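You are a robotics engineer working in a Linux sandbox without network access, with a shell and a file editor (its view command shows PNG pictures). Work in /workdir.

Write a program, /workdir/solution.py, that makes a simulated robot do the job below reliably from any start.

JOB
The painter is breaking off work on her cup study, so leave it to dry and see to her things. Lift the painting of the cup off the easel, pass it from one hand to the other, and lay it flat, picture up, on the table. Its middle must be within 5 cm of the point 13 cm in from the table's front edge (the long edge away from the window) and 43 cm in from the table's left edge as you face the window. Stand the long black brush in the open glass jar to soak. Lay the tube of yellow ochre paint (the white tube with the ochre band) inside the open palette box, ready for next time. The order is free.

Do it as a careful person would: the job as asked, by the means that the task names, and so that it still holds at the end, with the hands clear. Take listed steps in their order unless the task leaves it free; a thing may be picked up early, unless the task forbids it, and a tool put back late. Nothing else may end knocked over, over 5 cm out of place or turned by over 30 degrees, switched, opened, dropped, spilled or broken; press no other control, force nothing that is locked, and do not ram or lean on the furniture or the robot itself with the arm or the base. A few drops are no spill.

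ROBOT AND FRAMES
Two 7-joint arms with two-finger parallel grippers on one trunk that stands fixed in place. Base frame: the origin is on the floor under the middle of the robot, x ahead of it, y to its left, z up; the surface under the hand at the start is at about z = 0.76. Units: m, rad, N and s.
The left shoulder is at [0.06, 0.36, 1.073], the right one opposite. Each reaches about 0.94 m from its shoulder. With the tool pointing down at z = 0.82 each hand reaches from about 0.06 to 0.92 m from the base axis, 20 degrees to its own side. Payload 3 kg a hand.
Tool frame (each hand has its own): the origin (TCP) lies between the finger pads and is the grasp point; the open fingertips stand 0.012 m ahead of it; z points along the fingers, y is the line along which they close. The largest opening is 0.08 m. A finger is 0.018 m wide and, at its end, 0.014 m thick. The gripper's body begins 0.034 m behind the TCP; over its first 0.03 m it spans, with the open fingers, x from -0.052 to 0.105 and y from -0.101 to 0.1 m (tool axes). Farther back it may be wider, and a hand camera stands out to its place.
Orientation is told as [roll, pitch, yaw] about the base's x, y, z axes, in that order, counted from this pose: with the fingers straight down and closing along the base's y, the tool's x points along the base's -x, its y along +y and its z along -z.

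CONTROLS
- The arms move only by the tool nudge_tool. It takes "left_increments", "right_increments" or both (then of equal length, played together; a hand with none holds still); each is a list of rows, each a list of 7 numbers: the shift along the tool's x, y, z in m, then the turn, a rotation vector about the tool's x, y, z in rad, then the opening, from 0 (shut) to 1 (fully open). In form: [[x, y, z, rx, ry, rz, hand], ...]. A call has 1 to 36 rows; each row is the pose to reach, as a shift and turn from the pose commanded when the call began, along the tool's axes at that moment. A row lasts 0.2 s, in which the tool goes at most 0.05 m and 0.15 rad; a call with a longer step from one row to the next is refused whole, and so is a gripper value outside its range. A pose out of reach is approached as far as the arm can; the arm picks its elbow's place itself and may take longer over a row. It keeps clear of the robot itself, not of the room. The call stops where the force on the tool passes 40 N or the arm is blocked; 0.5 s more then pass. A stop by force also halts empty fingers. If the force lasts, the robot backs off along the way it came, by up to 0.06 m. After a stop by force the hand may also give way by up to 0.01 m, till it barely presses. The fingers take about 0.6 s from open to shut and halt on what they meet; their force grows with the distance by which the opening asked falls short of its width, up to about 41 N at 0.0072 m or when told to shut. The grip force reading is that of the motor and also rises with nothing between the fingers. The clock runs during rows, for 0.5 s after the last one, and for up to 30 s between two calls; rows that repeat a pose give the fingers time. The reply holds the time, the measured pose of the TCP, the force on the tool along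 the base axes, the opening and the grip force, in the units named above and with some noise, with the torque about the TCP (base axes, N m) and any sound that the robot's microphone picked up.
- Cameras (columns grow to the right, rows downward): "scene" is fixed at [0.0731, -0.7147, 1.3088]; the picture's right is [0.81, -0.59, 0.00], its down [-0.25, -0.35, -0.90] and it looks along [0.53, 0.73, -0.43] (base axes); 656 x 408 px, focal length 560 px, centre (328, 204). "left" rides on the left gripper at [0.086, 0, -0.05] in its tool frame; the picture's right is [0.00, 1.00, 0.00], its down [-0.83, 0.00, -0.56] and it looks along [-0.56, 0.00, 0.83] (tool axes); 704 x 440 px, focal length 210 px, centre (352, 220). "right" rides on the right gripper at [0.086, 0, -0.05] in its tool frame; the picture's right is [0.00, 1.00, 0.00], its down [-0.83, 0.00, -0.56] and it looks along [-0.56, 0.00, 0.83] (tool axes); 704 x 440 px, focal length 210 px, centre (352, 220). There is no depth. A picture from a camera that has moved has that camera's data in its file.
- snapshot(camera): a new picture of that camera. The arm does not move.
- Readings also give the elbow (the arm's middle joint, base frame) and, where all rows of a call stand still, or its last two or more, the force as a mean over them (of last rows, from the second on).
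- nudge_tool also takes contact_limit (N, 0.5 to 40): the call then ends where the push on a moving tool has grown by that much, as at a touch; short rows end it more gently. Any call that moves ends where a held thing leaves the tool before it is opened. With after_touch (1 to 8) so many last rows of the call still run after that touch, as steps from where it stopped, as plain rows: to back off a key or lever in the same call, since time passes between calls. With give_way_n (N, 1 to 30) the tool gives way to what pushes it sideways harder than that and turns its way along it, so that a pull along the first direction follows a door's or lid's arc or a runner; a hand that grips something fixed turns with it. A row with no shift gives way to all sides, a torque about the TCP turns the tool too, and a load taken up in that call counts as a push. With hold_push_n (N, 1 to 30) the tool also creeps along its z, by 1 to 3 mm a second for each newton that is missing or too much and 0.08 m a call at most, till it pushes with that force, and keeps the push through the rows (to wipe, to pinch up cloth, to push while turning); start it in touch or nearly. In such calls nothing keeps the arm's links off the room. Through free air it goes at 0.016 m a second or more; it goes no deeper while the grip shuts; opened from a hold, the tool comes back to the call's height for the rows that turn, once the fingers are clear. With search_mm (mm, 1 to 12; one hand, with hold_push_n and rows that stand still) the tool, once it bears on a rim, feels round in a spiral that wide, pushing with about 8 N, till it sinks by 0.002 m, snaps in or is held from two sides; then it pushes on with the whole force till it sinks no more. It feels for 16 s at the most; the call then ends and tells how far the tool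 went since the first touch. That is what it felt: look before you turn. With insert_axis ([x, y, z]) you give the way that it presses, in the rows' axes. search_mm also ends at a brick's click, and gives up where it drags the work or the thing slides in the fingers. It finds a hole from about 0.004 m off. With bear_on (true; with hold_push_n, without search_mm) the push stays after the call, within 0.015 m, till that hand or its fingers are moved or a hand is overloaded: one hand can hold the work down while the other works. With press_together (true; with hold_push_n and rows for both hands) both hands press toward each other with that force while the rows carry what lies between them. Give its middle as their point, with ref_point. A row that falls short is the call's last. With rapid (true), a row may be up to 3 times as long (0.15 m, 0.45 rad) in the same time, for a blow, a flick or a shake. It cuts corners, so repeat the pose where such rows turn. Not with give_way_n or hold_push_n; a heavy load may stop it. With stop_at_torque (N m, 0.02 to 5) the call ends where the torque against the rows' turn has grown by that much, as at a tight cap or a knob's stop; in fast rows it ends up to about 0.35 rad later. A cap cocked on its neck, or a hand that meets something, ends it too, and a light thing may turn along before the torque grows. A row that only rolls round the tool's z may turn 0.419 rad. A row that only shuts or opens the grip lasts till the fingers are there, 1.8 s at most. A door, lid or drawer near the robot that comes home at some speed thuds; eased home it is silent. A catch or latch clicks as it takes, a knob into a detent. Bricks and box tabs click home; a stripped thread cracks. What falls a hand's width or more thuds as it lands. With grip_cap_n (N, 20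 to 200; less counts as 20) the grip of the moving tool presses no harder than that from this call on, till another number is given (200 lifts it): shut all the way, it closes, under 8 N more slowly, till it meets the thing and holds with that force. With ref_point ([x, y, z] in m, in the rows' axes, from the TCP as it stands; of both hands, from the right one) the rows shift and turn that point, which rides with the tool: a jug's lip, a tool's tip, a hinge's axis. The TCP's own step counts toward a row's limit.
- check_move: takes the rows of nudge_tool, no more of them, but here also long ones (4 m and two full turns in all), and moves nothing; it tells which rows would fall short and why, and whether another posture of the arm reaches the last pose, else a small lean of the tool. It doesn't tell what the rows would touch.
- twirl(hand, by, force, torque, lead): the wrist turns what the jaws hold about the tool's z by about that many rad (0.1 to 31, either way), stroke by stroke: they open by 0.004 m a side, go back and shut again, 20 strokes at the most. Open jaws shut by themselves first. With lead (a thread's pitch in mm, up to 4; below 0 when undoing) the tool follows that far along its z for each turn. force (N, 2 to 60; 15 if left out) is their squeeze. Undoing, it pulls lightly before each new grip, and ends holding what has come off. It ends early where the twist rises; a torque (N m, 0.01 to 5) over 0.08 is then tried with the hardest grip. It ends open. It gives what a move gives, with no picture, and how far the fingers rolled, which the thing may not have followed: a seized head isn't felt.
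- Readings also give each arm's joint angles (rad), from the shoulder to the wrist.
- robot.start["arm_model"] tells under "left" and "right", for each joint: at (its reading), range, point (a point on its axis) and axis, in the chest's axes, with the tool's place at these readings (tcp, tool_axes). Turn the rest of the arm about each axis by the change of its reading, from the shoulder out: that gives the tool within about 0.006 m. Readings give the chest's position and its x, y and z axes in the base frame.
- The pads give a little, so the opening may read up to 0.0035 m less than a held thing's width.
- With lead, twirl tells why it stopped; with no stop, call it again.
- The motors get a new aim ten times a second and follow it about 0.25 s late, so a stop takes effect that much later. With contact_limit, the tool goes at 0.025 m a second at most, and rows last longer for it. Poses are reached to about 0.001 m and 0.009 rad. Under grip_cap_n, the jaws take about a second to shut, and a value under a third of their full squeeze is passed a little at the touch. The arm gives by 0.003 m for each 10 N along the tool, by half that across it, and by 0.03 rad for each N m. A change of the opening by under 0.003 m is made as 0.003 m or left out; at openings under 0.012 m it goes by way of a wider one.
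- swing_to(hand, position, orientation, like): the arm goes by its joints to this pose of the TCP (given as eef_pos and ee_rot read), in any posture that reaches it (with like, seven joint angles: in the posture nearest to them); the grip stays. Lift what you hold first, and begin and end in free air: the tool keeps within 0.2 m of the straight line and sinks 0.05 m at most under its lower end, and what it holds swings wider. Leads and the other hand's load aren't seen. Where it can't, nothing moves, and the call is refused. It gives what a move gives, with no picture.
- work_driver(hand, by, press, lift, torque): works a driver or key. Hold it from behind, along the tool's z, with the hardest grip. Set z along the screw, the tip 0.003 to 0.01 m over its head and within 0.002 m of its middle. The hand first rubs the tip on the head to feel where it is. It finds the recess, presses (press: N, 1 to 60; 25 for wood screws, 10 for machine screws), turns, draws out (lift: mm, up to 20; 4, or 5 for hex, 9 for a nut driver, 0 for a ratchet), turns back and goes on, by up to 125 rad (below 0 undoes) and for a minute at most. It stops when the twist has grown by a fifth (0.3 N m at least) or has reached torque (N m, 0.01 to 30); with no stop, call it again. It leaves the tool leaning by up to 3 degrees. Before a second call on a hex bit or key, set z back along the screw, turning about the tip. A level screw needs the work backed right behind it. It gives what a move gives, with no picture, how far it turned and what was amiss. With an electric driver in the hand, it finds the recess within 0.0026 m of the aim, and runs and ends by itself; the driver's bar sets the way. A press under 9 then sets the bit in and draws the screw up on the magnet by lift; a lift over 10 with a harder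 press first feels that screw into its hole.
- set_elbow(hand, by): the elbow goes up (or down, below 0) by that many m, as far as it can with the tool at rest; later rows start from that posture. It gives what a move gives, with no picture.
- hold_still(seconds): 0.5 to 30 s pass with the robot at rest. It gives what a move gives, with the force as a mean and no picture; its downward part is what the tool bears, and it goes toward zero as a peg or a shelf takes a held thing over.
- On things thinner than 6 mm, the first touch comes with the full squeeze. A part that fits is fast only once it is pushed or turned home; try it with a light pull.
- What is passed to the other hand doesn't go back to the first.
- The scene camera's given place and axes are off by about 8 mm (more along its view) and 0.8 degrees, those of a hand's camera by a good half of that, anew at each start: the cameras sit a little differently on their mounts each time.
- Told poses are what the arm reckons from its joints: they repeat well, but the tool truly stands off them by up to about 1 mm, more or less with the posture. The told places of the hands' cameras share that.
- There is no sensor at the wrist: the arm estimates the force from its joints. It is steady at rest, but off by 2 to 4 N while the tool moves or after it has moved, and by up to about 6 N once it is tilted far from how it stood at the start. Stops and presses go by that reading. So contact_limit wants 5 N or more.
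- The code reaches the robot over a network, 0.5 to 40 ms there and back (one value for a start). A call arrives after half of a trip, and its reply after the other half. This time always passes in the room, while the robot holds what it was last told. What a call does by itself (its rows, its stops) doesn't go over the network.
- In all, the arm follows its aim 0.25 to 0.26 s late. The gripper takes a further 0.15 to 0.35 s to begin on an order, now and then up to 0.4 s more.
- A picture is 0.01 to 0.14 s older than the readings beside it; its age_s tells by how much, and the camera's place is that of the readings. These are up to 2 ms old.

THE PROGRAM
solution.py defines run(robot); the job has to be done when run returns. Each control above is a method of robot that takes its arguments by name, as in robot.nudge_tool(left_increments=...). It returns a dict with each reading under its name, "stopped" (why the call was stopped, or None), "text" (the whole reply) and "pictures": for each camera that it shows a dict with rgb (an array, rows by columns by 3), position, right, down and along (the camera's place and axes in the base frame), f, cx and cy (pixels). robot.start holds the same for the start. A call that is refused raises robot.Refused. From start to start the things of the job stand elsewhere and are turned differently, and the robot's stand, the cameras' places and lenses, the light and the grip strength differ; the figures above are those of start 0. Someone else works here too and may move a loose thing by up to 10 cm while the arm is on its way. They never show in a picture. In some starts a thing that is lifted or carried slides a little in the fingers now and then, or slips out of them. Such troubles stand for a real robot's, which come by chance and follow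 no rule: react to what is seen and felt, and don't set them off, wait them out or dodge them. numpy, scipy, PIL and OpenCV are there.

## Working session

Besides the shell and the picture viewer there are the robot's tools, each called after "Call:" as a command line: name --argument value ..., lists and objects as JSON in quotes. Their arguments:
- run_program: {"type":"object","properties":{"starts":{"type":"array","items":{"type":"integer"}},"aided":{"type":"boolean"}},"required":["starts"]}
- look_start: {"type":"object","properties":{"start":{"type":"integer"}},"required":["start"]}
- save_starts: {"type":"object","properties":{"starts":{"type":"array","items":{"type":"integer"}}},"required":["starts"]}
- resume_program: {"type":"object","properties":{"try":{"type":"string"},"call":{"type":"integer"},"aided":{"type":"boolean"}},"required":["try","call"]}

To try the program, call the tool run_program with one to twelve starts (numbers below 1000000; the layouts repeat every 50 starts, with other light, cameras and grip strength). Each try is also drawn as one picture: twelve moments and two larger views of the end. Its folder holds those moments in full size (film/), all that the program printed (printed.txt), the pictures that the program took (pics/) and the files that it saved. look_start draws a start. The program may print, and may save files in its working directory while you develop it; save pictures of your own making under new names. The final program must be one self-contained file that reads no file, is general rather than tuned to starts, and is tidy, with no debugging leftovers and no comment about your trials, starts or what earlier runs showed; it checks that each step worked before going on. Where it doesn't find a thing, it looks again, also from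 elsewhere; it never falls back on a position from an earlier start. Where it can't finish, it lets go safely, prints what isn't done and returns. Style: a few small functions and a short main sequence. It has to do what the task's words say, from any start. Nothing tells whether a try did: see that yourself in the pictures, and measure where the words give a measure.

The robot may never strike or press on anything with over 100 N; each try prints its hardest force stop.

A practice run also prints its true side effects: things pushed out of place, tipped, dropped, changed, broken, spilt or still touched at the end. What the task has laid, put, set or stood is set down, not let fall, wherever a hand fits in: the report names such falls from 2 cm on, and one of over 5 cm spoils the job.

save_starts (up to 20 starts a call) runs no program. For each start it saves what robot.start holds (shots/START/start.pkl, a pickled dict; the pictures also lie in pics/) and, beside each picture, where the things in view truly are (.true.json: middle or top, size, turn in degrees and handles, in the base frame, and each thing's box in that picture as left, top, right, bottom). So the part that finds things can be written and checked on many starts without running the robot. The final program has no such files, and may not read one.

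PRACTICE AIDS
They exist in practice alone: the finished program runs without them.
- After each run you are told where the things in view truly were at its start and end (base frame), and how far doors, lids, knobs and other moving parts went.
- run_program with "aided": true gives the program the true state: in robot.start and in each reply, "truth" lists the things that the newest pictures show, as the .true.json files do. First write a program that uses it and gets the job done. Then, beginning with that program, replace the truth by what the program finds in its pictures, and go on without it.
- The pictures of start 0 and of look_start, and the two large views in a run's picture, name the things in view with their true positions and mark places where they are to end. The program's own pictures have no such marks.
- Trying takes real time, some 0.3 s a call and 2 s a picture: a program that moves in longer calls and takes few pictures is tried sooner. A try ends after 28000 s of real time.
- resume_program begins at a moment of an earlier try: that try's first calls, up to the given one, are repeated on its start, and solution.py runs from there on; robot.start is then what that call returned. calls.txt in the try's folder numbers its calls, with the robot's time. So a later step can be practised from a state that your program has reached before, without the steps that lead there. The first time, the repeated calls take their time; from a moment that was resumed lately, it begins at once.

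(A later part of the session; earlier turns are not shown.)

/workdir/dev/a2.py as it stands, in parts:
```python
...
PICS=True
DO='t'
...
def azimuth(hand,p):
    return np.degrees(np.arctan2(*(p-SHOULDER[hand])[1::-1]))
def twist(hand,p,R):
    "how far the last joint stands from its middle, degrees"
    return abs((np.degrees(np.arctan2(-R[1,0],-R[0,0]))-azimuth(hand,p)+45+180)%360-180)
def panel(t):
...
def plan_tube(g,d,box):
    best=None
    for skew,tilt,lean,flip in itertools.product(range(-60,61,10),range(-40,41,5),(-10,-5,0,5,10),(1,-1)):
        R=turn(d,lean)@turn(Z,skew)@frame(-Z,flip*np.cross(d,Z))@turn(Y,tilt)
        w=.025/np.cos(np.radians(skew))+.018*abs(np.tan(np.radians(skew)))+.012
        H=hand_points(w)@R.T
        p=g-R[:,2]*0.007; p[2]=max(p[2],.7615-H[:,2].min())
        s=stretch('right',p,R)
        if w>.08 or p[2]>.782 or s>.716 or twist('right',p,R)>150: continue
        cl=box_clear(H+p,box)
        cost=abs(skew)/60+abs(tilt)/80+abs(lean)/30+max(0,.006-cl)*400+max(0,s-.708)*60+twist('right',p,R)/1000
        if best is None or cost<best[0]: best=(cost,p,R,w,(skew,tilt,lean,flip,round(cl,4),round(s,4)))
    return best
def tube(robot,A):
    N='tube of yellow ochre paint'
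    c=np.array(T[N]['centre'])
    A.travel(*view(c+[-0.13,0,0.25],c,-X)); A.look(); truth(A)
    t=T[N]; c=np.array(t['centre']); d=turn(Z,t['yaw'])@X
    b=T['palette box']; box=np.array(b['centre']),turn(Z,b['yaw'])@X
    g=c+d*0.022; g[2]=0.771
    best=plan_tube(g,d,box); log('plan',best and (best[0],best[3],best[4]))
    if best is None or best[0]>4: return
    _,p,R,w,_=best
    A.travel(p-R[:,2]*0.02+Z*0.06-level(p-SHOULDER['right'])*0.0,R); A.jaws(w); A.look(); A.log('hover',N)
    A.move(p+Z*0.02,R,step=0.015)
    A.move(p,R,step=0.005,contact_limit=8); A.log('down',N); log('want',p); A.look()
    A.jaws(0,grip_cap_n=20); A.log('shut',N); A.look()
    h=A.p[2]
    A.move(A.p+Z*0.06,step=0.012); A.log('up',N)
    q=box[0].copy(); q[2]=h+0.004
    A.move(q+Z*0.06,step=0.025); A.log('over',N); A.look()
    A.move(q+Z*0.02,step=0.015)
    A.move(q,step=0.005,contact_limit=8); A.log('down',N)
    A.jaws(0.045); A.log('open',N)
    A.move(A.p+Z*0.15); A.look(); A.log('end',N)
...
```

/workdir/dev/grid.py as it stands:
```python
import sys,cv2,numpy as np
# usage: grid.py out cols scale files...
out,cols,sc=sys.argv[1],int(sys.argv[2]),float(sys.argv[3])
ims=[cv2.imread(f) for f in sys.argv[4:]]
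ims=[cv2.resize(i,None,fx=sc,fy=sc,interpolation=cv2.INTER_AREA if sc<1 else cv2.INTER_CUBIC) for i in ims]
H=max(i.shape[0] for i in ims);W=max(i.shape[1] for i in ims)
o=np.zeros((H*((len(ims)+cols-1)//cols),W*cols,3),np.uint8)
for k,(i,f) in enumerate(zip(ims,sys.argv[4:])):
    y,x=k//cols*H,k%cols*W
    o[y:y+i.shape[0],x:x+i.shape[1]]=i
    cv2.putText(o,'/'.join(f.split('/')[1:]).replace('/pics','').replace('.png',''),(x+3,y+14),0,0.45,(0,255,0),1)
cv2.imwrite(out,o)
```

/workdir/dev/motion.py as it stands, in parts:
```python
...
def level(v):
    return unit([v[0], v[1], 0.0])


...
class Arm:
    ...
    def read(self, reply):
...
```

View /workdir/view/a.png

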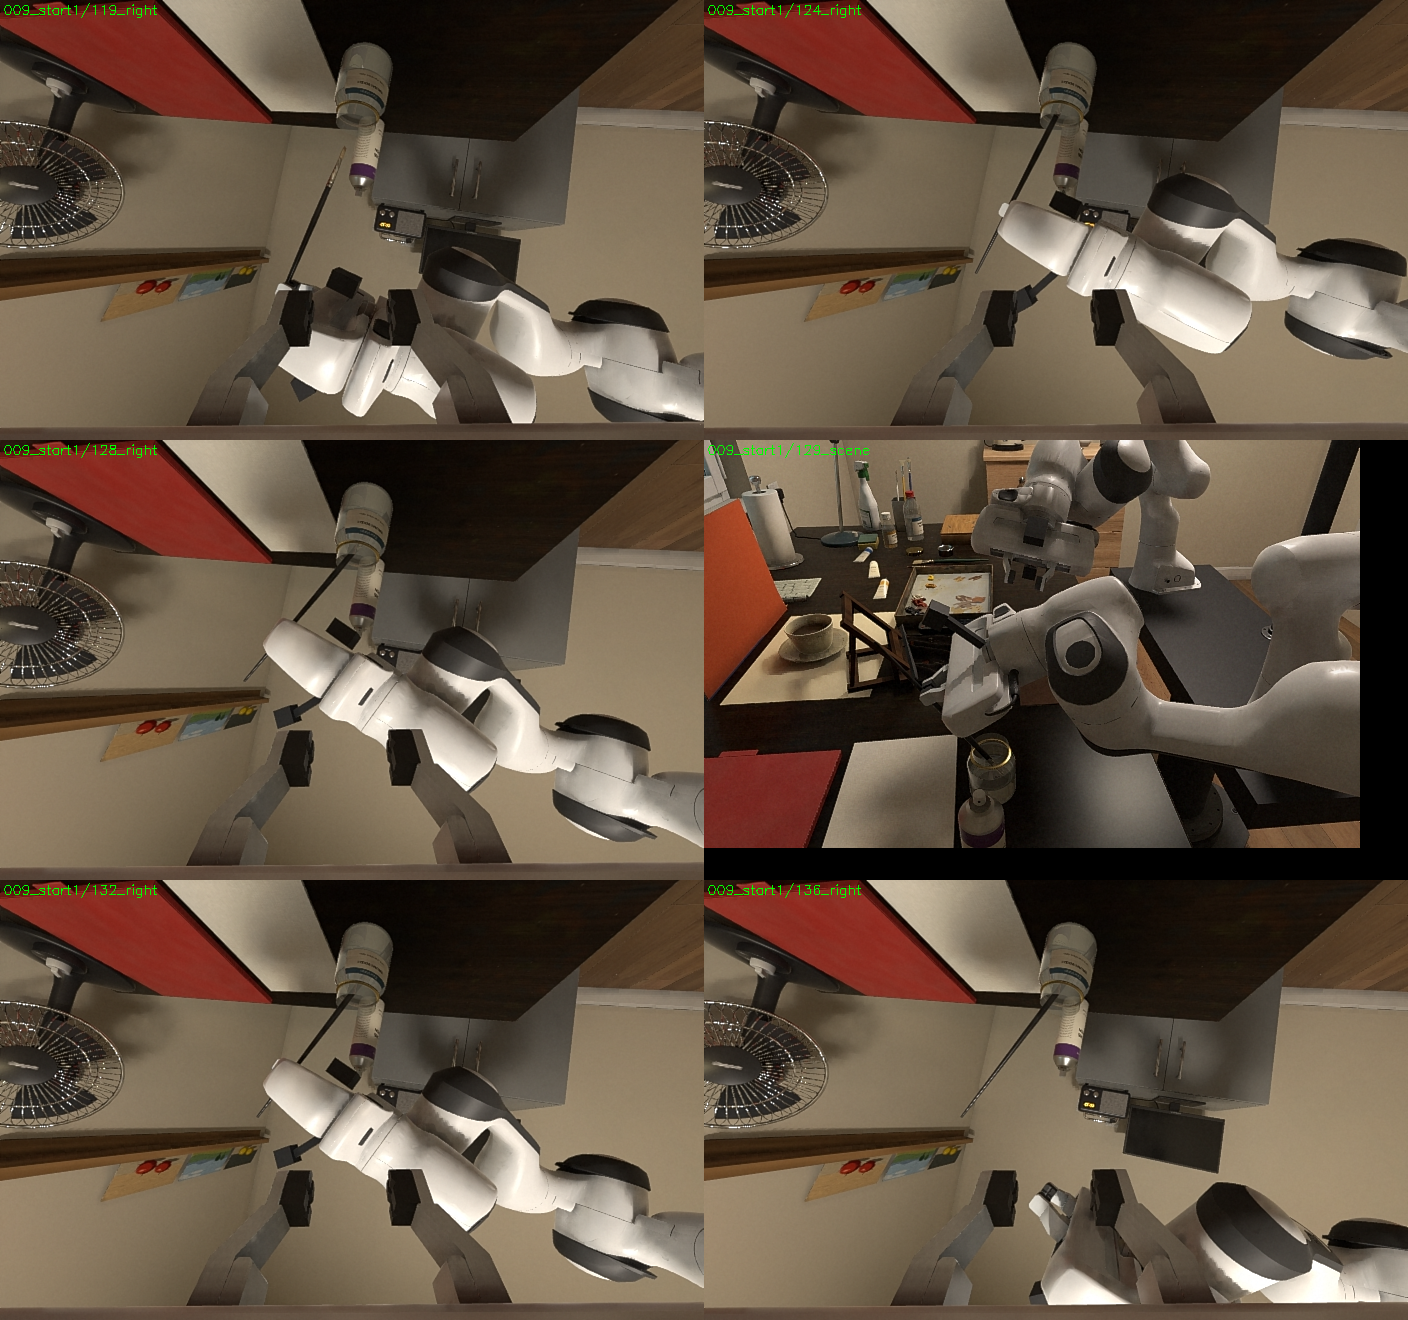

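```bash
cd /workdir && python dev/grid.py view/b.png 3 0.75 $(ls runs/010_start1/pics/*_right.png runs/010_start12/pics/*_right.png | grep -v 000_)
```

```text
(no output)
```

View /workdir/view/b.png

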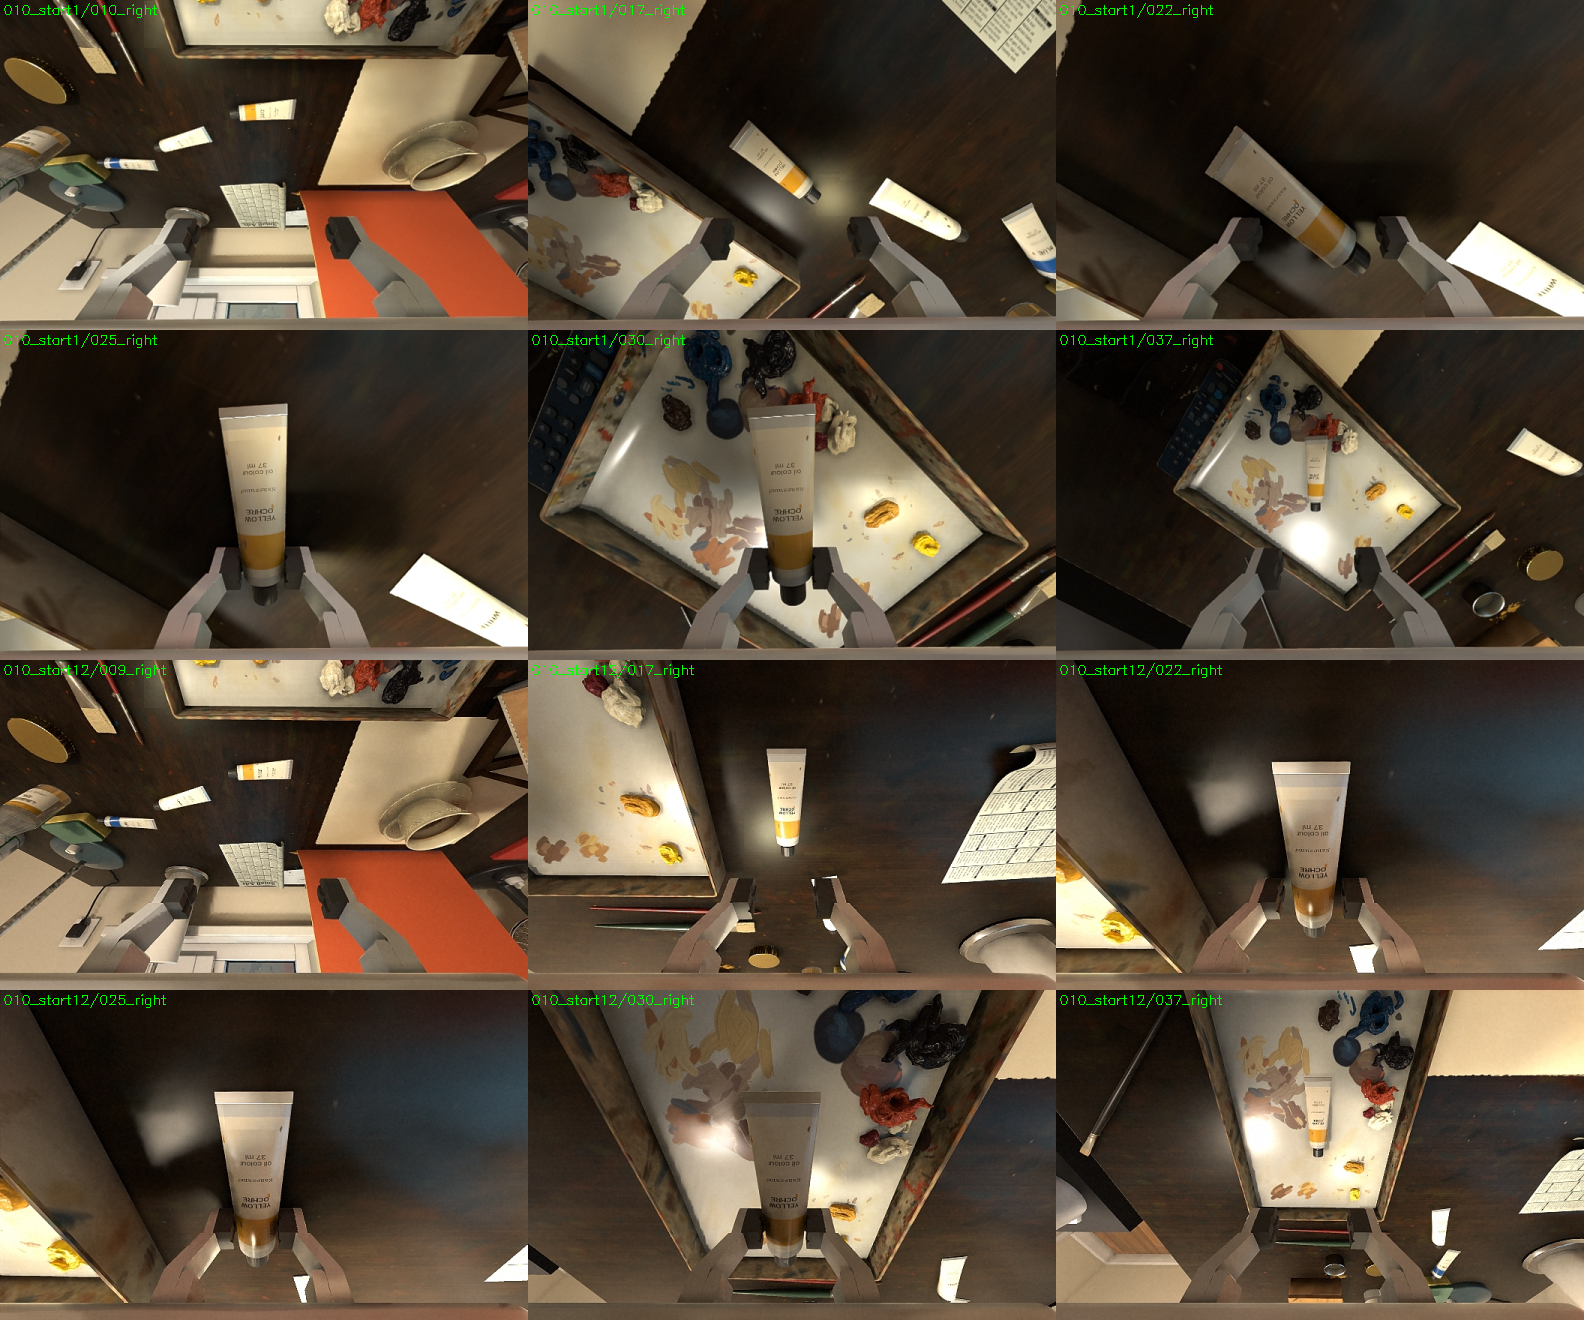

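```bash
cd /workdir
python - <<'EOF'
s=open('dev/a2.py').read()
s=s.replace("abs((np.degrees(np.arctan2(-R[1,0],-R[0,0]))-azimuth(hand,p)+45+180)%360-180)","abs((np.degrees(np.arctan2(-R[1,0],-R[0,0]))-azimuth(hand,p)+(45 if hand=='left' else -45)+180)%360-180)")
s=s.replace(" or twist('right',p,R)>150: continue"," or (R[2,0]<-0.27): continue")
s=s.replace("p=g-R[:,2]*0.007;","p=g-d*abs(skew)*0.0002-R[:,2]*0.007;")
s=s.replace("q=box[0].copy(); q[2]=h+0.004","q=box[0]+box[1]*0.025-np.cross(Z,box[1])*0.035-level(R[:,0])*np.sign(R[:,0]@-d)*0.024; q[2]=h+0.008")
open('dev/a2.py','w').write(s)
EOF
sed -i "s/^DO=.*/DO='pbt'/; s/^PICS=.*/PICS=False/" dev/a2.py; cat dev/motion.py dev/a2.py > solution.py
```

```text
(no output)
```

Call:
run_program --starts '[1,39]' --aided true

```text
start 1: the program ran to its end; ended at 182 s after 107 calls; force stops 0; side effects: none; picture: runs/011_start1/film.png
truly, at the start (base frame, m): cup painting middle [0.818, 0.072, 0.86], turned -74.0 degrees; table front edge top [0.43, -0.2, 0.76], turned -90.0 degrees; long black flat brush middle [0.429, -0.355, 0.764], turned -127.0 degrees; wash jar top [0.576, 0.442, 0.764], turned -33.0 degrees; tube of yellow ochre paint middle [0.9, -0.327, 0.767], turned -90.0 degrees; palette top [0.694, -0.263, 0.764], turned -91.0 degrees; eraser middle [0.585, 0.25, 0.766], turned -80.0 degrees; black paint rag middle [0.692, 0.057, 0.766], its own corners [[0.597, 0.184, 0.761], [0.63, -0.051, 0.762], [0.795, -0.055, 0.761], [0.755, 0.145, 0.77]], 71% lying open; palette box middle [0.694, -0.263, 0.777], turned -91.0 degrees; blob of yellow paint middle [0.763, -0.386, 0.773], slid to -0.0 (shut 0.0, open 0.002); blob of yellow ochre paint middle [0.756, -0.325, 0.773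], slid to -0.0 (shut 0.0, open 0.002); remote number seven key middle [0.62, -0.058, 0.78], slid to -0.0 (shut 0.0, open 0.001); red round brush middle [0.723, -0.504, 0.763], turned -2.0 degrees; remote number zero key middle [0.605, -0.071, 0.78], slid to -0.0 (shut 0.0, open 0.001); table easel middle [0.824, 0.075, 0.842], turned -74.0 degrees; remote number eight key middle [0.62, -0.071, 0.78], slid to -0.0 (shut 0.0, open 0.001)
truly, at the end (base frame, m): cup painting middle [0.429, 0.202, 0.762], turned -90.0 degrees; table front edge top [0.43, -0.2, 0.76], turned -90.0 degrees; long black flat brush middle [0.609, 0.413, 0.897], turned 138.0 degrees; wash jar top [0.576, 0.442, 0.764], turned -33.0 degrees; tube of yellow ochre paint middle [0.659, -0.286, 0.777], turned -139.0 degrees; palette top [0.694, -0.263, 0.764], turned -91.0 degrees; belly of the yellow ochre paint tube middle [0.656, -0.288, 0.782], turned to 0.0 degrees (shut 0.0, open 4.0); cap of the yellow ochre paint tube middle [0.621, -0.319, 0.783], turned -139.0 degrees; palette box middle [0.694, -0.263, 0.777], turned -91.0 degrees; blob of yellow ochre paint middle [0.756, -0.325, 0.773], slid to -0.0 (shut 0.0, open 0.002); blob of crimson paint middle [0.767, -0.234, 0.772], slid to -0.0 (shut 0.0, open 0.002); blob of yellow paint middle [0.763, -0.386, 0.773], slid to -0.0 (shut 0.0, open 0.002); blob of white paint middle [0.785, -0.242, 0.775], slid to -0.0 (shut 0.0, open 0.002); blob of orange paint middle [0.776, -0.207, 0.776], slid to -0.0 (shut 0.0, open 0.002); blob of brown paint middle [0.709, -0.127, 0.773], slid to -0.0 (shut 0.0, open 0.002); blob of violet paint middle [0.788, -0.165, 0.774], slid to -0.0 (shut 0.0, open 0.002)
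truly, parts that move: blob of yellow paint slides from 0 (shut) to 2 (open) mm: -0 at the start, -0 to -0 on the way, -0 at the end; blob of yellow ochre paint slides from 0 (shut) to 2 (open) mm: -0 at the start, -0 to -0 on the way, -0 at the end; remote number seven key slides from 0 (shut) to 1 (open) mm: -0 at the start, -0 to -0 on the way, -0 at the end; remote number zero key slides from 0 (shut) to 1 (open) mm: -0 at the start, -0 to -0 on the way, -0 at the end; remote number eight key slides from 0 (shut) to 1 (open) mm: -0 at the start, -0 to -0 on the way, -0 at the end; varnish spray button slides from 0 (shut) to 3 (open) mm: -0 at the start, -0 to -0 on the way, -0 at the end; blob of crimson paint slides from 0 (shut) to 2 (open) mm: -0 at the start, -0 to -0 on the way, -0 at the end; blob of white paint slides from 0 (shut) to 2 (open) mm: -0 at the start, -0 to -0 on the way, -0 at the end

start 39: the program ran to its end; ended at 151 s after 91 calls; force stops 0; side effects: none; picture: runs/011_start39/film.png
truly, at the start (base frame, m): cup painting middle [0.768, 0.122, 0.86], turned -74.0 degrees; table front edge top [0.38, -0.15, 0.76], turned -90.0 degrees; long black flat brush middle [0.364, -0.162, 0.764], turned 156.0 degrees; wash jar top [0.756, 0.327, 0.764], turned -175.0 degrees; tube of yellow ochre paint middle [0.85, -0.277, 0.767], turned -90.0 degrees; palette top [0.645, -0.213, 0.764], turned -91.0 degrees; palette box middle [0.645, -0.213, 0.777], turned -91.0 degrees; remote number zero key middle [0.555, -0.021, 0.78], slid to -0.0 (shut 0.0, open 0.001); remote number eight key middle [0.57, -0.021, 0.78], slid to -0.0 (shut 0.0, open 0.001); remote number five key middle [0.585, -0.021, 0.78], slid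 to -0.0 (shut 0.0, open 0.001); remote number seven key middle [0.57, -0.008, 0.78], slid to -0.0 (shut 0.0, open 0.001); blob of brown paint middle [0.659, -0.077, 0.773], slid to -0.0 (shut 0.0, open 0.002); remote number four key middle [0.585, -0.008, 0.78], slid to -0.0 (shut 0.0, open 0.001); blob of yellow ochre paint middle [0.706, -0.275, 0.773], slid to -0.0 (shut 0.0, open 0.002); blob of crimson paint middle [0.717, -0.184, 0.772], slid to -0.0 (shut 0.0, open 0.002); television remote middle [0.619, -0.021, 0.77], turned -90.0 degrees
truly, at the end (base frame, m): cup painting middle [0.378, 0.253, 0.762], turned -90.0 degrees; table front edge top [0.38, -0.15, 0.76], turned -90.0 degrees; long black flat brush middle [0.784, 0.292, 0.897], turned 128.0 degrees; wash jar top [0.758, 0.327, 0.764], turned 179.0 degrees; tube of yellow ochre paint middle [0.61, -0.234, 0.777], turned -90.0 degrees; palette top [0.645, -0.213, 0.764], turned -91.0 degrees; cap of the yellow ochre paint tube middle [0.61, -0.284, 0.783], turned -90.0 degrees; belly of the yellow ochre paint tube middle [0.61, -0.238, 0.782], turned to 0.0 degrees (shut 0.0, open 4.0); palette box middle [0.645, -0.213, 0.777], turned -91.0 degrees; blob of yellow ochre paint middle [0.706, -0.275, 0.773], slid to -0.0 (shut 0.0, open 0.002); blob of yellow paint middle [0.713, -0.336, 0.773], slid to -0.0 (shut 0.0, open 0.002); blob of crimson paint middle [0.717, -0.184, 0.772], slid to -0.0 (shut 0.0, open 0.002); blob of white paint middle [0.735, -0.192, 0.775], slid to -0.0 (shut 0.0, open 0.002); blob of orange paint middle [0.726, -0.157, 0.776], slid to -0.0 (shut 0.0, open 0.002); blob of brown paint middle [0.659, -0.077, 0.773], slid to -0.0 (shut 0.0, open 0.002); blob of violet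 paint middle [0.738, -0.115, 0.774], slid to -0.0 (shut 0.0, open 0.002)
truly, parts that move: remote number zero key slides from 0 (shut) to 1 (open) mm: -0 at the start, -0 to -0 on the way, -0 at the end; remote number eight key slides from 0 (shut) to 1 (open) mm: -0 at the start, -0 to -0 on the way, -0 at the end; remote number five key slides from 0 (shut) to 1 (open) mm: -0 at the start, -0 to -0 on the way, -0 at the end; remote number seven key slides from 0 (shut) to 1 (open) mm: -0 at the start, -0 to -0 on the way, -0 at the end; blob of brown paint slides from 0 (shut) to 2 (open) mm: -0 at the start, -0 to -0 on the way, -0 at the end; remote number four key slides from 0 (shut) to 1 (open) mm: -0 at the start, -0 to -0 on the way, -0 at the end; blob of yellow ochre paint slides from 0 (shut) to 2 (open) mm: -0 at the start, -0 to -0 on the way, -0 at the end; blob of crimson paint slides from 0 (shut) to 2 (open) mm: -0 at the start, -0 to -0 on the way, -0 at the end
```

```bash
cd /workdir && sed -e 's/ F \[[^]]*\]//' runs/011_start1/log.txt | head -52 | cut -c1-200; echo; sed -e 's/ F \[[^]]*\]//' -e 's/ q \[[^]]*\]//' runs/011_start39/log.txt | head -38| cut -c1-200
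```

```text
pre l t 14.6 [0.8064 0.2328 0.9051] o 0.0439 q [-0.2   0.97  0.16  1.4   1.6   1.36  1.42] | [0.818, 0.072, 0.86] yaw -74.0 tilt 52 z [0.787, 0.932] tool [-0.0556 -0.0016  0.1579]
shut l t 18.8 [0.8222 0.1755 0.9042] o 0.0038 q [-0.13  1.02  0.2   1.32  1.63  1.27  1.44] | [0.817, 0.072, 0.86] yaw -74.0 tilt 52 z [0.788, 0.933] tool [-0.0556 -0.0011  0.098 ]
lift1 l t 20.1 [0.8298 0.1769 0.9299] o 0.0038 q [-0.13  0.99  0.2   1.31  1.62  1.27  1.48] | [0.824, 0.074, 0.886] yaw -74.0 tilt 52 z [0.813, 0.959] tool [-0.0554 -0.0005  0.0974]
lift2 l t 21.6 [0.7794 0.1773 0.9903] o 0.0038 q [-0.16  0.72  0.21  1.62  1.67  1.28  1.44] | [0.774, 0.074, 0.946] yaw -74.0 tilt 52 z [0.874, 1.019] tool [-0.0555 -0.001   0.0979]
hand l t 24.7 [0.4744 0.1917 0.9718] o 0.0038 q [-0.31  0.05  0.27  2.73  1.89  1.45  1.9 ] | [0.46, 0.08, 0.972] yaw -68.0 tilt 0 z [0.969, 0.974] tool [-0.0552 -0.0002  0.0982]
seen l t 30.1 [0.4747 0.1913 0.9714] o 0.0038 q [-0.31  0.06  0.27  2.73  1.89  1.45  1.9 ] | [0.46, 0.08, 0.971] yaw -68.0 tilt 0 z [0.969, 0.974] tool [-0.0553 -0.0008  0.0977]
shut r t 38.3 [ 0.497  -0.0103  0.9707] o 0.0038 q [ 0.08  0.46  0.23  2.12  1.44  1.54 -0.99] | [0.46, 0.08, 0.971] yaw -68.0 tilt 0 z [0.969, 0.973] tool [ 0.0009 -0.      0.0976]
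alone r t 41.1 [ 0.497  -0.0104  0.9705] o 0.0038 q [ 0.08  0.46  0.22  2.12  1.44  1.54 -0.99] | [0.46, 0.08, 0.971] yaw -68.0 tilt 0 z [0.968, 0.973] tool [0.0008 0.0002 0.0977]
  ! left hand out of reach, approached as far as the arm can: row 2 (row 2: joint 7 at its end (1 is at the shoulder); short by 0.023 m and 0.122 rad)
away l t 45.9 [0.4447 0.4434 1.0225] o 0.0598 q [-0.53 -0.14  0.01  2.41  0.67  1.43  0.78] | [0.46, 0.08, 0.97] yaw -68.0 tilt 0 z [0.968, 0.973] tool [ 0.2128 -0.019   0.299 ]
over r t 48.5 [0.4292 0.2111 0.9804] o 0.0038 q [0.83 0.35 0.17 1.98 0.58 0.43 0.48] | [0.428, 0.26, 0.896] yaw -90.0 tilt 60 z [0.791, 1.001] tool [ 0.0011 -0.0002  0.0975]
stood r t 50.4 [0.4301 0.21   0.9499] o 0.0038 q [0.82 0.4  0.18 1.99 0.6  0.38 0.45] | [0.429, 0.258, 0.865] yaw -90.0 tilt 60 z [0.76, 0.97] tool [ 0.0015 -0.0005  0.0975]
open r t 51.9 [0.43   0.2098 0.9488] o 0.012 q [0.82 0.4  0.18 1.99 0.6  0.38 0.45] | [0.429, 0.256, 0.864] yaw -90.0 tilt 59 z [0.76, 0.968] tool [ 0.0014 -0.002   0.0965]
slid r t 53.4 [0.431  0.2013 0.968 ] o 0.012 q [0.81 0.35 0.18 2.01 0.6  0.42 0.45] | [0.429, 0.256, 0.865] yaw -90.0 tilt 60 z [0.76, 0.969] tool [ 0.0018 -0.0039  0.1166]
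shut r t 54.9 [0.4308 0.2012 0.9674] o 0.0036 q [0.81 0.35 0.18 2.01 0.6  0.42 0.45] | [0.429, 0.259, 0.866] yaw -90.0 tilt 61 z [0.76, 0.971] tool [ 0.0015 -0.0002  0.1167]
low r t 58.0 [0.4297 0.1023 0.859 ] o 0.0036 q [ 0.25  0.5   0.5   2.22  2.02  0.7  -1.24] | [0.429, 0.209, 0.812] yaw -90.0 tilt 24 z [0.761, 0.862] tool [ 0.001  -0.0001  0.1166]
open r t 59.5 [0.43   0.1024 0.8599] o 0.0298 q [ 0.25  0.5   0.51  2.23  2.02  0.7  -1.24] | [0.429, 0.206, 0.805] yaw -90.0 tilt 21 z [0.76, 0.851] tool [ 0.0013 -0.0084  0.1169]
open r t 61.0 [0.43   0.1024 0.8599] o 0.055 q [ 0.25  0.5   0.51  2.23  2.02  0.7  -1.24] | [0.429, 0.204, 0.8] yaw -90.0 tilt 18 z [0.76, 0.839] tool [ 0.0013 -0.014   0.1171]
open r t 62.5 [0.43   0.1024 0.8598] o 0.0799 q [ 0.25  0.5   0.51  2.22  2.02  0.7  -1.24] | [0.429, 0.202, 0.794] yaw -90.0 tilt 15 z [0.76, 0.827] tool [ 0.0013 -0.0202  0.1176]
low r t 66.2 [0.4299 0.1029 0.8065] o 0.0799 q [ 0.45  0.59  0.47  2.1   1.65  0.22 -0.82] | [0.429, 0.202, 0.762] yaw -90.0 tilt 0 z [0.76, 0.764] tool [0.0002 0.0471 0.0979]
out r t 67.5 [0.4297 0.093  0.8068] o 0.0799 q [ 0.44  0.57  0.46  2.13  1.66  0.24 -0.84] | [0.429, 0.202, 0.762] yaw -90.0 tilt 0 z [0.76, 0.764] tool [0.     0.0545 0.1045]
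out r t 68.8 [0.4293 0.0835 0.8067] o 0.0799 q [ 0.42  0.56  0.46  2.15  1.68  0.25 -0.86] | [0.429, 0.202, 0.762] yaw -90.0 tilt 0 z [0.76, 0.764] tool [-0.0004  0.0618  0.1105]
out r t 70.1 [0.4295 0.0728 0.8068] o 0.0799 q [ 0.41  0.54  0.46  2.18  1.69  0.26 -0.88] | [0.429, 0.202, 0.762] yaw -90.0 tilt 0 z [0.76, 0.764] tool [-0.0003  0.07    0.1175]
end l t 45.9 [0.4447 0.4434 1.0225] o 0.0598 q [-0.53 -0.14  0.01  2.41  0.67  1.43  0.78] | [0.46, 0.08, 0.97] yaw -68.0 tilt 0 z [0.968, 0.973] tool [ 0.2128 -0.019   0.299 ]
goal [0.43 0.2  0.76]
hover r t 83.3 [ 0.4279 -0.356   0.9212] o 0.0799 q [ 0.07 -0.27 -0.06  2.81 -0.03  0.6  -0.89] | [0.429, -0.355, 0.764] yaw -127.0 tilt 1 z [0.757, 0.77] tool [-0.0015 -0.0003  0.1572]
down r t 88.8 [ 0.4284 -0.3554  0.7728] o 0.0355 q [ 0.06  0.27 -0.03  2.78  0.06  0.09 -0.96] | [0.429, -0.355, 0.764] yaw -127.0 tilt 1 z [0.757, 0.77] tool [-0.0007 -0.0002  0.0088]
shut r t 90.3 [ 0.4285 -0.3553  0.7728] o 0.0074 q [ 0.06  0.27 -0.03  2.78  0.07  0.09 -0.96] | [0.428, -0.355, 0.764] yaw -127.0 tilt 1 z [0.758, 0.77] tool [0.0001 0.0006 0.0088]
up r t 92.4 [ 0.4285 -0.3543  0.8023] o 0.0074 q [ 0.08  0.16 -0.06  2.81  0.04  0.18 -0.93] | [0.429, -0.354, 0.793] yaw -127.0 tilt 1 z [0.787, 0.8] tool [-0.0005 -0.0002  0.0093]
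put r t 97.9 [ 0.3804 -0.1499  0.7732] o 0.0074 q [ 0.44  0.29  0.08  2.73 -0.22  0.12 -0.83] | [0.38, -0.149, 0.764] yaw -90.0 tilt 1 z [0.758, 0.77] tool [-0.0009  0.0004  0.0092]
hover l t 108.1 [ 0.3789 -0.0873  0.9219] o 0.0598 q [ 0.43  0.25  0.52  2.21 -0.17  0.73 -0.5 ] | [0.38, -0.149, 0.764] yaw -90.0 tilt 1 z [0.757, 0.77] tool [-0.0614  0.0018  0.158 ]
down l t 113.2 [ 0.3799 -0.087   0.7731] o 0.0348 q [ 0.56  0.58  0.34  2.17 -0.44  0.45 -0.32] | [0.38, -0.149, 0.764] yaw -90.0 tilt 1 z [0.757, 0.77] tool [-0.062   0.0004  0.009 ]
shut l t 114.7 [ 0.3797 -0.0871  0.7725] o 0.0055 q [ 0.57  0.59  0.34  2.17 -0.44  0.45 -0.32] | [0.38, -0.149, 0.764] yaw -90.0 tilt 1 z [0.758, 0.77] tool [-0.0619  0.0006  0.0084]
up l t 116.0 [ 0.3794 -0.0863  0.8026] o 0.0055 q [ 0.53  0.51  0.39  2.2  -0.39  0.5  -0.35] | [0.379, -0.149, 0.794] yaw -90.0 tilt 1 z [0.788, 0.799] tool [-0.0627 -0.0002  0.0085]
high l t 118.1 [ 0.3791 -0.0866  1.003 ] o 0.0055 q [ 0.39  0.1   0.56  2.15 -0.06  0.92 -0.58] | [0.379, -0.149, 0.995] yaw -90.0 tilt 1 z [0.989, 1.0] tool [-0.0624  0.0002  0.0079]
mid l t 122.7 [0.498  0.3003 1.1194] o 0.0055 q [ 0.39 -0.36 -0.23  2.32 -0.09  1.18 -3.64] | [0.451, 0.341, 1.111] yaw 139.0 tilt 1 z [1.105, 1.117] tool [-0.0622 -0.0002  0.0084]
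above l t 125.8 [0.604  0.418  1.1006] o 0.0055 q [ 1.29 -1.53 -1.59  2.48 -1.06  0.2  -3.64] | [0.6, 0.421, 1.038] yaw 140.0 tilt 77 z [0.888, 1.187] tool [-0.0622  0.      0.0083]
watch r t 131.2 [0.5041 0.3205 1.0783] o 0.0355 q [ 0.67  0.6   0.39  1.47 -0.36  0.48  0.16] 
above l t 132.9 [0.6032 0.4185 1.1005] o 0.0055 q [ 1.29 -1.54 -1.59  2.48 -1.07  0.19 -3.65] | [0.6, 0.421, 1.038] yaw 139.0 tilt 78 z [0.888, 1.188] tool [-0.062   0.0002  0.0088]
in l t 135.2 [0.603  0.4174 1.0571] o 0.0055 q [ 1.29 -1.59 -1.69  2.47 -1.18  0.19 -3.65] | [0.599, 0.421, 0.994] yaw 139.0 tilt 77 z [0.845, 1.144] tool [-0.0628  0.      0.0083]
in l t 138.6 [0.6014 0.4205 0.9849] o 0.0055 q [ 1.28 -1.69 -1.82  2.44 -1.35  0.24 -3.65] | [0.595, 0.427, 0.923] yaw 139.0 tilt 74 z [0.775, 1.07] tool [-0.062  -0.0007  0.0081]
in l t 140.1 [0.614  0.4088 0.9699] o 0.0055 q [ 1.37 -1.52 -1.83  2.4  -1.36  0.18 -3.54] | [0.602, 0.419, 0.909] yaw 140.0 tilt 67 z [0.767, 1.051] tool [-0.0624 -0.      0.0083]
open l t 141.6 [0.614  0.4088 0.9698] o 0.0305 q [ 1.37 -1.52 -1.83  2.4  -1.36  0.19 -3.54] | [0.609, 0.413, 0.897] yaw 138.0 tilt 61 z [0.762, 1.032] tool [-0.0699 -0.0001  0.0213]
back l t 142.9 [0.5788 0.4394 0.9883] o 0.0305 q [ 1.18 -1.62 -1.77  2.49 -1.3   0.34 -3.64] | [0.609, 0.413, 0.897] yaw 138.0 tilt 61 z [0.762, 1.032] tool [-0.0695 -0.      0.0715]
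end r t 131.2 [0.5041 0.3205 1.0783] o 0.0355 q [ 0.67  0.6   0.39  1.47 -0.36  0.48  0.16] | [0.601, 0.422, 1.038] yaw 139.0 tilt 78 z [0.888, 1.188] tool [-0.0857 -0.0307  0.1141]
jar [0.576 0.442 0.764]
plan (np.float64(1.3718150075897646), np.float64(0.07234466033820608), (-50, 20, 0, -1, np.float64(0.0077), np.float64(0.7099)))
hover r t 166.1 [ 0.8933 -0.3446  0.8563] o 0.0725 q [ 0.24  1.16 -0.49  0.93  0.83  0.94  2.08] | [0.9, -0.327, 0.767] yaw -90.0 tilt 83 z [0.749, 0.785] tool [-0.0151 -0.009   0.0896]
down r t 169.1 [ 0.8976 -0.3413  0.7777] o 0.0725 q [ 0.22  1.39 -0.56  0.74  0.95  0.93  2.08] | [0.9, -0.327, 0.767] yaw -90.0 tilt 83 z [0.749, 0.785] tool [ 0.0067 -0.0094  0.0138]
want [ 0.8982 -0.3405  0.7776]
shut r t 171.0 [ 0.8975 -0.3409  0.7768] o 0.0259 q [ 0.22  1.39 -0.56  0.75  0.96  0.92  2.07] | [0.917, -0.324, 0.768] yaw -131.0 tilt 83 z [0.749, 0.786] tool [ 0.0212 -0.0004  0.0172]
up r t 172.6 [ 0.8982 -0.341   0.8372] o 0.0259 q [ 0.26  1.25 -0.57  0.86  0.93  0.96  2.07] | [0.918, -0.324, 0.828] yaw -131.0 tilt 83 z [0.81, 0.846] tool [ 0.0213 -0.0003  0.0177]

pre l t 14.4 [0.757  0.2832 0.9047] o 0.044 | [0.768, 0.122, 0.86] yaw -74.0 tilt 52 z [0.787, 0.932] tool [-0.0557 -0.0005  0.1581]
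shut l t 18.4 [0.7739 0.2253 0.9077] o 0.0037 | [0.767, 0.122, 0.861] yaw -74.0 tilt 53 z [0.787, 0.934] tool [-0.0574  0.0005  0.098 ]
lift1 l t 19.7 [0.78   0.228  0.9295] o 0.0037 | [0.773, 0.124, 0.884] yaw -74.0 tilt 52 z [0.811, 0.957] tool [-0.0578 -0.0001  0.0979]
lift2 l t 21.1 [0.73   0.2276 0.989 ] o 0.0037 | [0.723, 0.124, 0.944] yaw -73.0 tilt 52 z [0.871, 1.017] tool [-0.0575  0.0002  0.0975]
hand l t 23.8 [0.4772 0.1916 0.973 ] o 0.0037 | [0.459, 0.08, 0.971] yaw -68.0 tilt 1 z [0.967, 0.976] tool [-0.058  -0.0005  0.0971]
seen l t 28.5 [0.4776 0.1919 0.9731] o 0.0037 | [0.46, 0.08, 0.971] yaw -68.0 tilt 1 z [0.967, 0.976] tool [-0.0575 -0.0006  0.0976]
shut r t 35.4 [ 0.4966 -0.0104  0.9712] o 0.0037 | [0.46, 0.08, 0.972] yaw -68.0 tilt 1 z [0.969, 0.975] tool [0.0001 0.0006 0.0975]
alone r t 38.4 [ 0.4965 -0.0104  0.9711] o 0.0037 | [0.46, 0.08, 0.971] yaw -68.0 tilt 0 z [0.968, 0.973] tool [0.0002 0.0001 0.0975]
  ! left hand out of reach, approached as far as the arm can: row 2 (row 2: joint 7 at its end (1 is at the shoulder); short by 0.024 m and 0.122 rad)
away l t 43.2 [0.3955 0.4933 1.0237] o 0.06 | [0.459, 0.079, 0.971] yaw -68.0 tilt 0 z [0.968, 0.973] tool [ 0.2486 -0.0702  0.3342]
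over r t 46.3 [0.3795 0.2598 0.9802] o 0.0037 | [0.379, 0.309, 0.896] yaw -89.0 tilt 60 z [0.791, 1.002] tool [0.0004 0.0005 0.0975]
stood r t 48.2 [0.3792 0.2604 0.9495] o 0.0037 | [0.378, 0.309, 0.866] yaw -89.0 tilt 60 z [0.76, 0.971] tool [0.001  0.0005 0.0966]
open r t 49.7 [0.3792 0.2603 0.9494] o 0.0117 | [0.378, 0.307, 0.864] yaw -90.0 tilt 59 z [0.76, 0.968] tool [ 0.001  -0.0021  0.0973]
slid r t 51.2 [0.3808 0.2508 0.9679] o 0.0117 | [0.379, 0.307, 0.865] yaw -89.0 tilt 60 z [0.76, 0.97] tool [ 0.0024 -0.0028  0.1172]
shut r t 52.7 [0.3803 0.2511 0.9675] o 0.0036 | [0.379, 0.309, 0.866] yaw -89.0 tilt 60 z [0.76, 0.972] tool [ 0.0016 -0.0004  0.1168]
low r t 55.9 [0.3809 0.153  0.8593] o 0.0036 | [0.378, 0.26, 0.812] yaw -89.0 tilt 24 z [0.76, 0.863] tool [0.0029 0.0001 0.117 ]
open r t 57.4 [0.3809 0.1531 0.8591] o 0.0296 | [0.378, 0.258, 0.805] yaw -89.0 tilt 21 z [0.76, 0.851] tool [ 0.0029 -0.0068  0.1178]
open r t 58.9 [0.3809 0.1531 0.859 ] o 0.0547 | [0.378, 0.255, 0.799] yaw -89.0 tilt 18 z [0.76, 0.839] tool [ 0.0029 -0.0134  0.1175]
open r t 60.4 [0.3809 0.1531 0.8589] o 0.0797 | [0.378, 0.253, 0.793] yaw -89.0 tilt 15 z [0.76, 0.827] tool [ 0.0029 -0.0196  0.1181]
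low r t 64.1 [0.3796 0.1528 0.8075] o 0.0797 | [0.378, 0.253, 0.762] yaw -90.0 tilt 0 z [0.76, 0.764] tool [0.0012 0.0477 0.0992]
out r t 65.4 [0.3795 0.1432 0.8077] o 0.0797 | [0.378, 0.253, 0.762] yaw -90.0 tilt 0 z [0.76, 0.764] tool [0.0011 0.0547 0.1056]
out r t 66.8 [0.3789 0.1331 0.8076] o 0.0797 | [0.378, 0.253, 0.762] yaw -90.0 tilt 0 z [0.76, 0.764] tool [0.0006 0.0626 0.112 ]
out r t 68.1 [0.3792 0.1234 0.8073] o 0.0797 | [0.378, 0.253, 0.762] yaw -90.0 tilt 0 z [0.76, 0.764] tool [0.0008 0.0702 0.118 ]
end l t 43.2 [0.3955 0.4933 1.0237] o 0.06 | [0.459, 0.079, 0.971] yaw -68.0 tilt 0 z [0.968, 0.973] tool [ 0.2486 -0.0702  0.3342]
goal [0.38 0.25 0.76]
hover l t 81.0 [ 0.4203 -0.1873  0.9194] o 0.06 | [0.364, -0.162, 0.764] yaw 156.0 tilt 1 z [0.757, 0.77] tool [ 0.0614 -0.0006  0.1555]
down l t 86.2 [ 0.4215 -0.1873  0.7722] o 0.035 | [0.364, -0.162, 0.764] yaw 156.0 tilt 1 z [0.757, 0.77] tool [ 0.0628 -0.0002  0.0081]
shut l t 87.7 [ 0.4215 -0.1873  0.7722] o 0.0051 | [0.364, -0.162, 0.764] yaw 156.0 tilt 1 z [0.758, 0.77] tool [ 0.0628 -0.0002  0.0081]
up l t 89.0 [ 0.4213 -0.1869  0.802 ] o 0.0051 | [0.364, -0.162, 0.794] yaw 156.0 tilt 1 z [0.787, 0.8] tool [ 0.0625 -0.0004  0.0079]
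high l t 91.1 [ 0.4217 -0.1866  1.0025] o 0.0051 | [0.364, -0.161, 0.994] yaw 156.0 tilt 1 z [0.988, 1.0] tool [0.0631 0.     0.0084]
mid l t 95.0 [0.5006 0.3    1.1197] o 0.0049 | [0.463, 0.35, 1.11] yaw 127.0 tilt 11 z [1.104, 1.116] tool [0.0625 0.0003 0.0099]
above l t 98.1 [0.7806 0.2986 1.0997] o 0.0046 | [0.779, 0.3, 1.036] yaw 128.0 tilt 80 z [0.885, 1.187] tool [ 0.0628 -0.0004  0.0109]
watch r t 103.8 [0.6638 0.2229 1.0732] o 0.0797 
above l t 105.5 [0.7792 0.2984 1.1004] o 0.0046 | [0.778, 0.3, 1.037] yaw 127.0 tilt 80 z [0.886, 1.187] tool [ 0.0625 -0.      0.011 ]
in l t 107.8 [0.7803 0.2982 1.0558] o 0.0046 | [0.778, 0.3, 0.992] yaw 128.0 tilt 79 z [0.842, 1.143] tool [ 0.063  -0.0004  0.0107]
in l t 111.2 [0.7783 0.301  0.9849] o 0.0046 | [0.774, 0.306, 0.922] yaw 127.0 tilt 76 z [0.773, 1.07] tool [ 0.0623 -0.0004  0.0108]
in l t 112.6 [0.7879 0.2865 0.9702] o 0.0046 | [0.78, 0.297, 0.908] yaw 127.0 tilt 71 z [0.764, 1.052] tool [ 0.0626 -0.      0.0112]
open l t 114.3 [0.7878 0.2865 0.9703] o 0.0296 | [0.784, 0.292, 0.897] yaw 128.0 tilt 61 z [0.762, 1.033] tool [0.0704 0.0002 0.0214]
```

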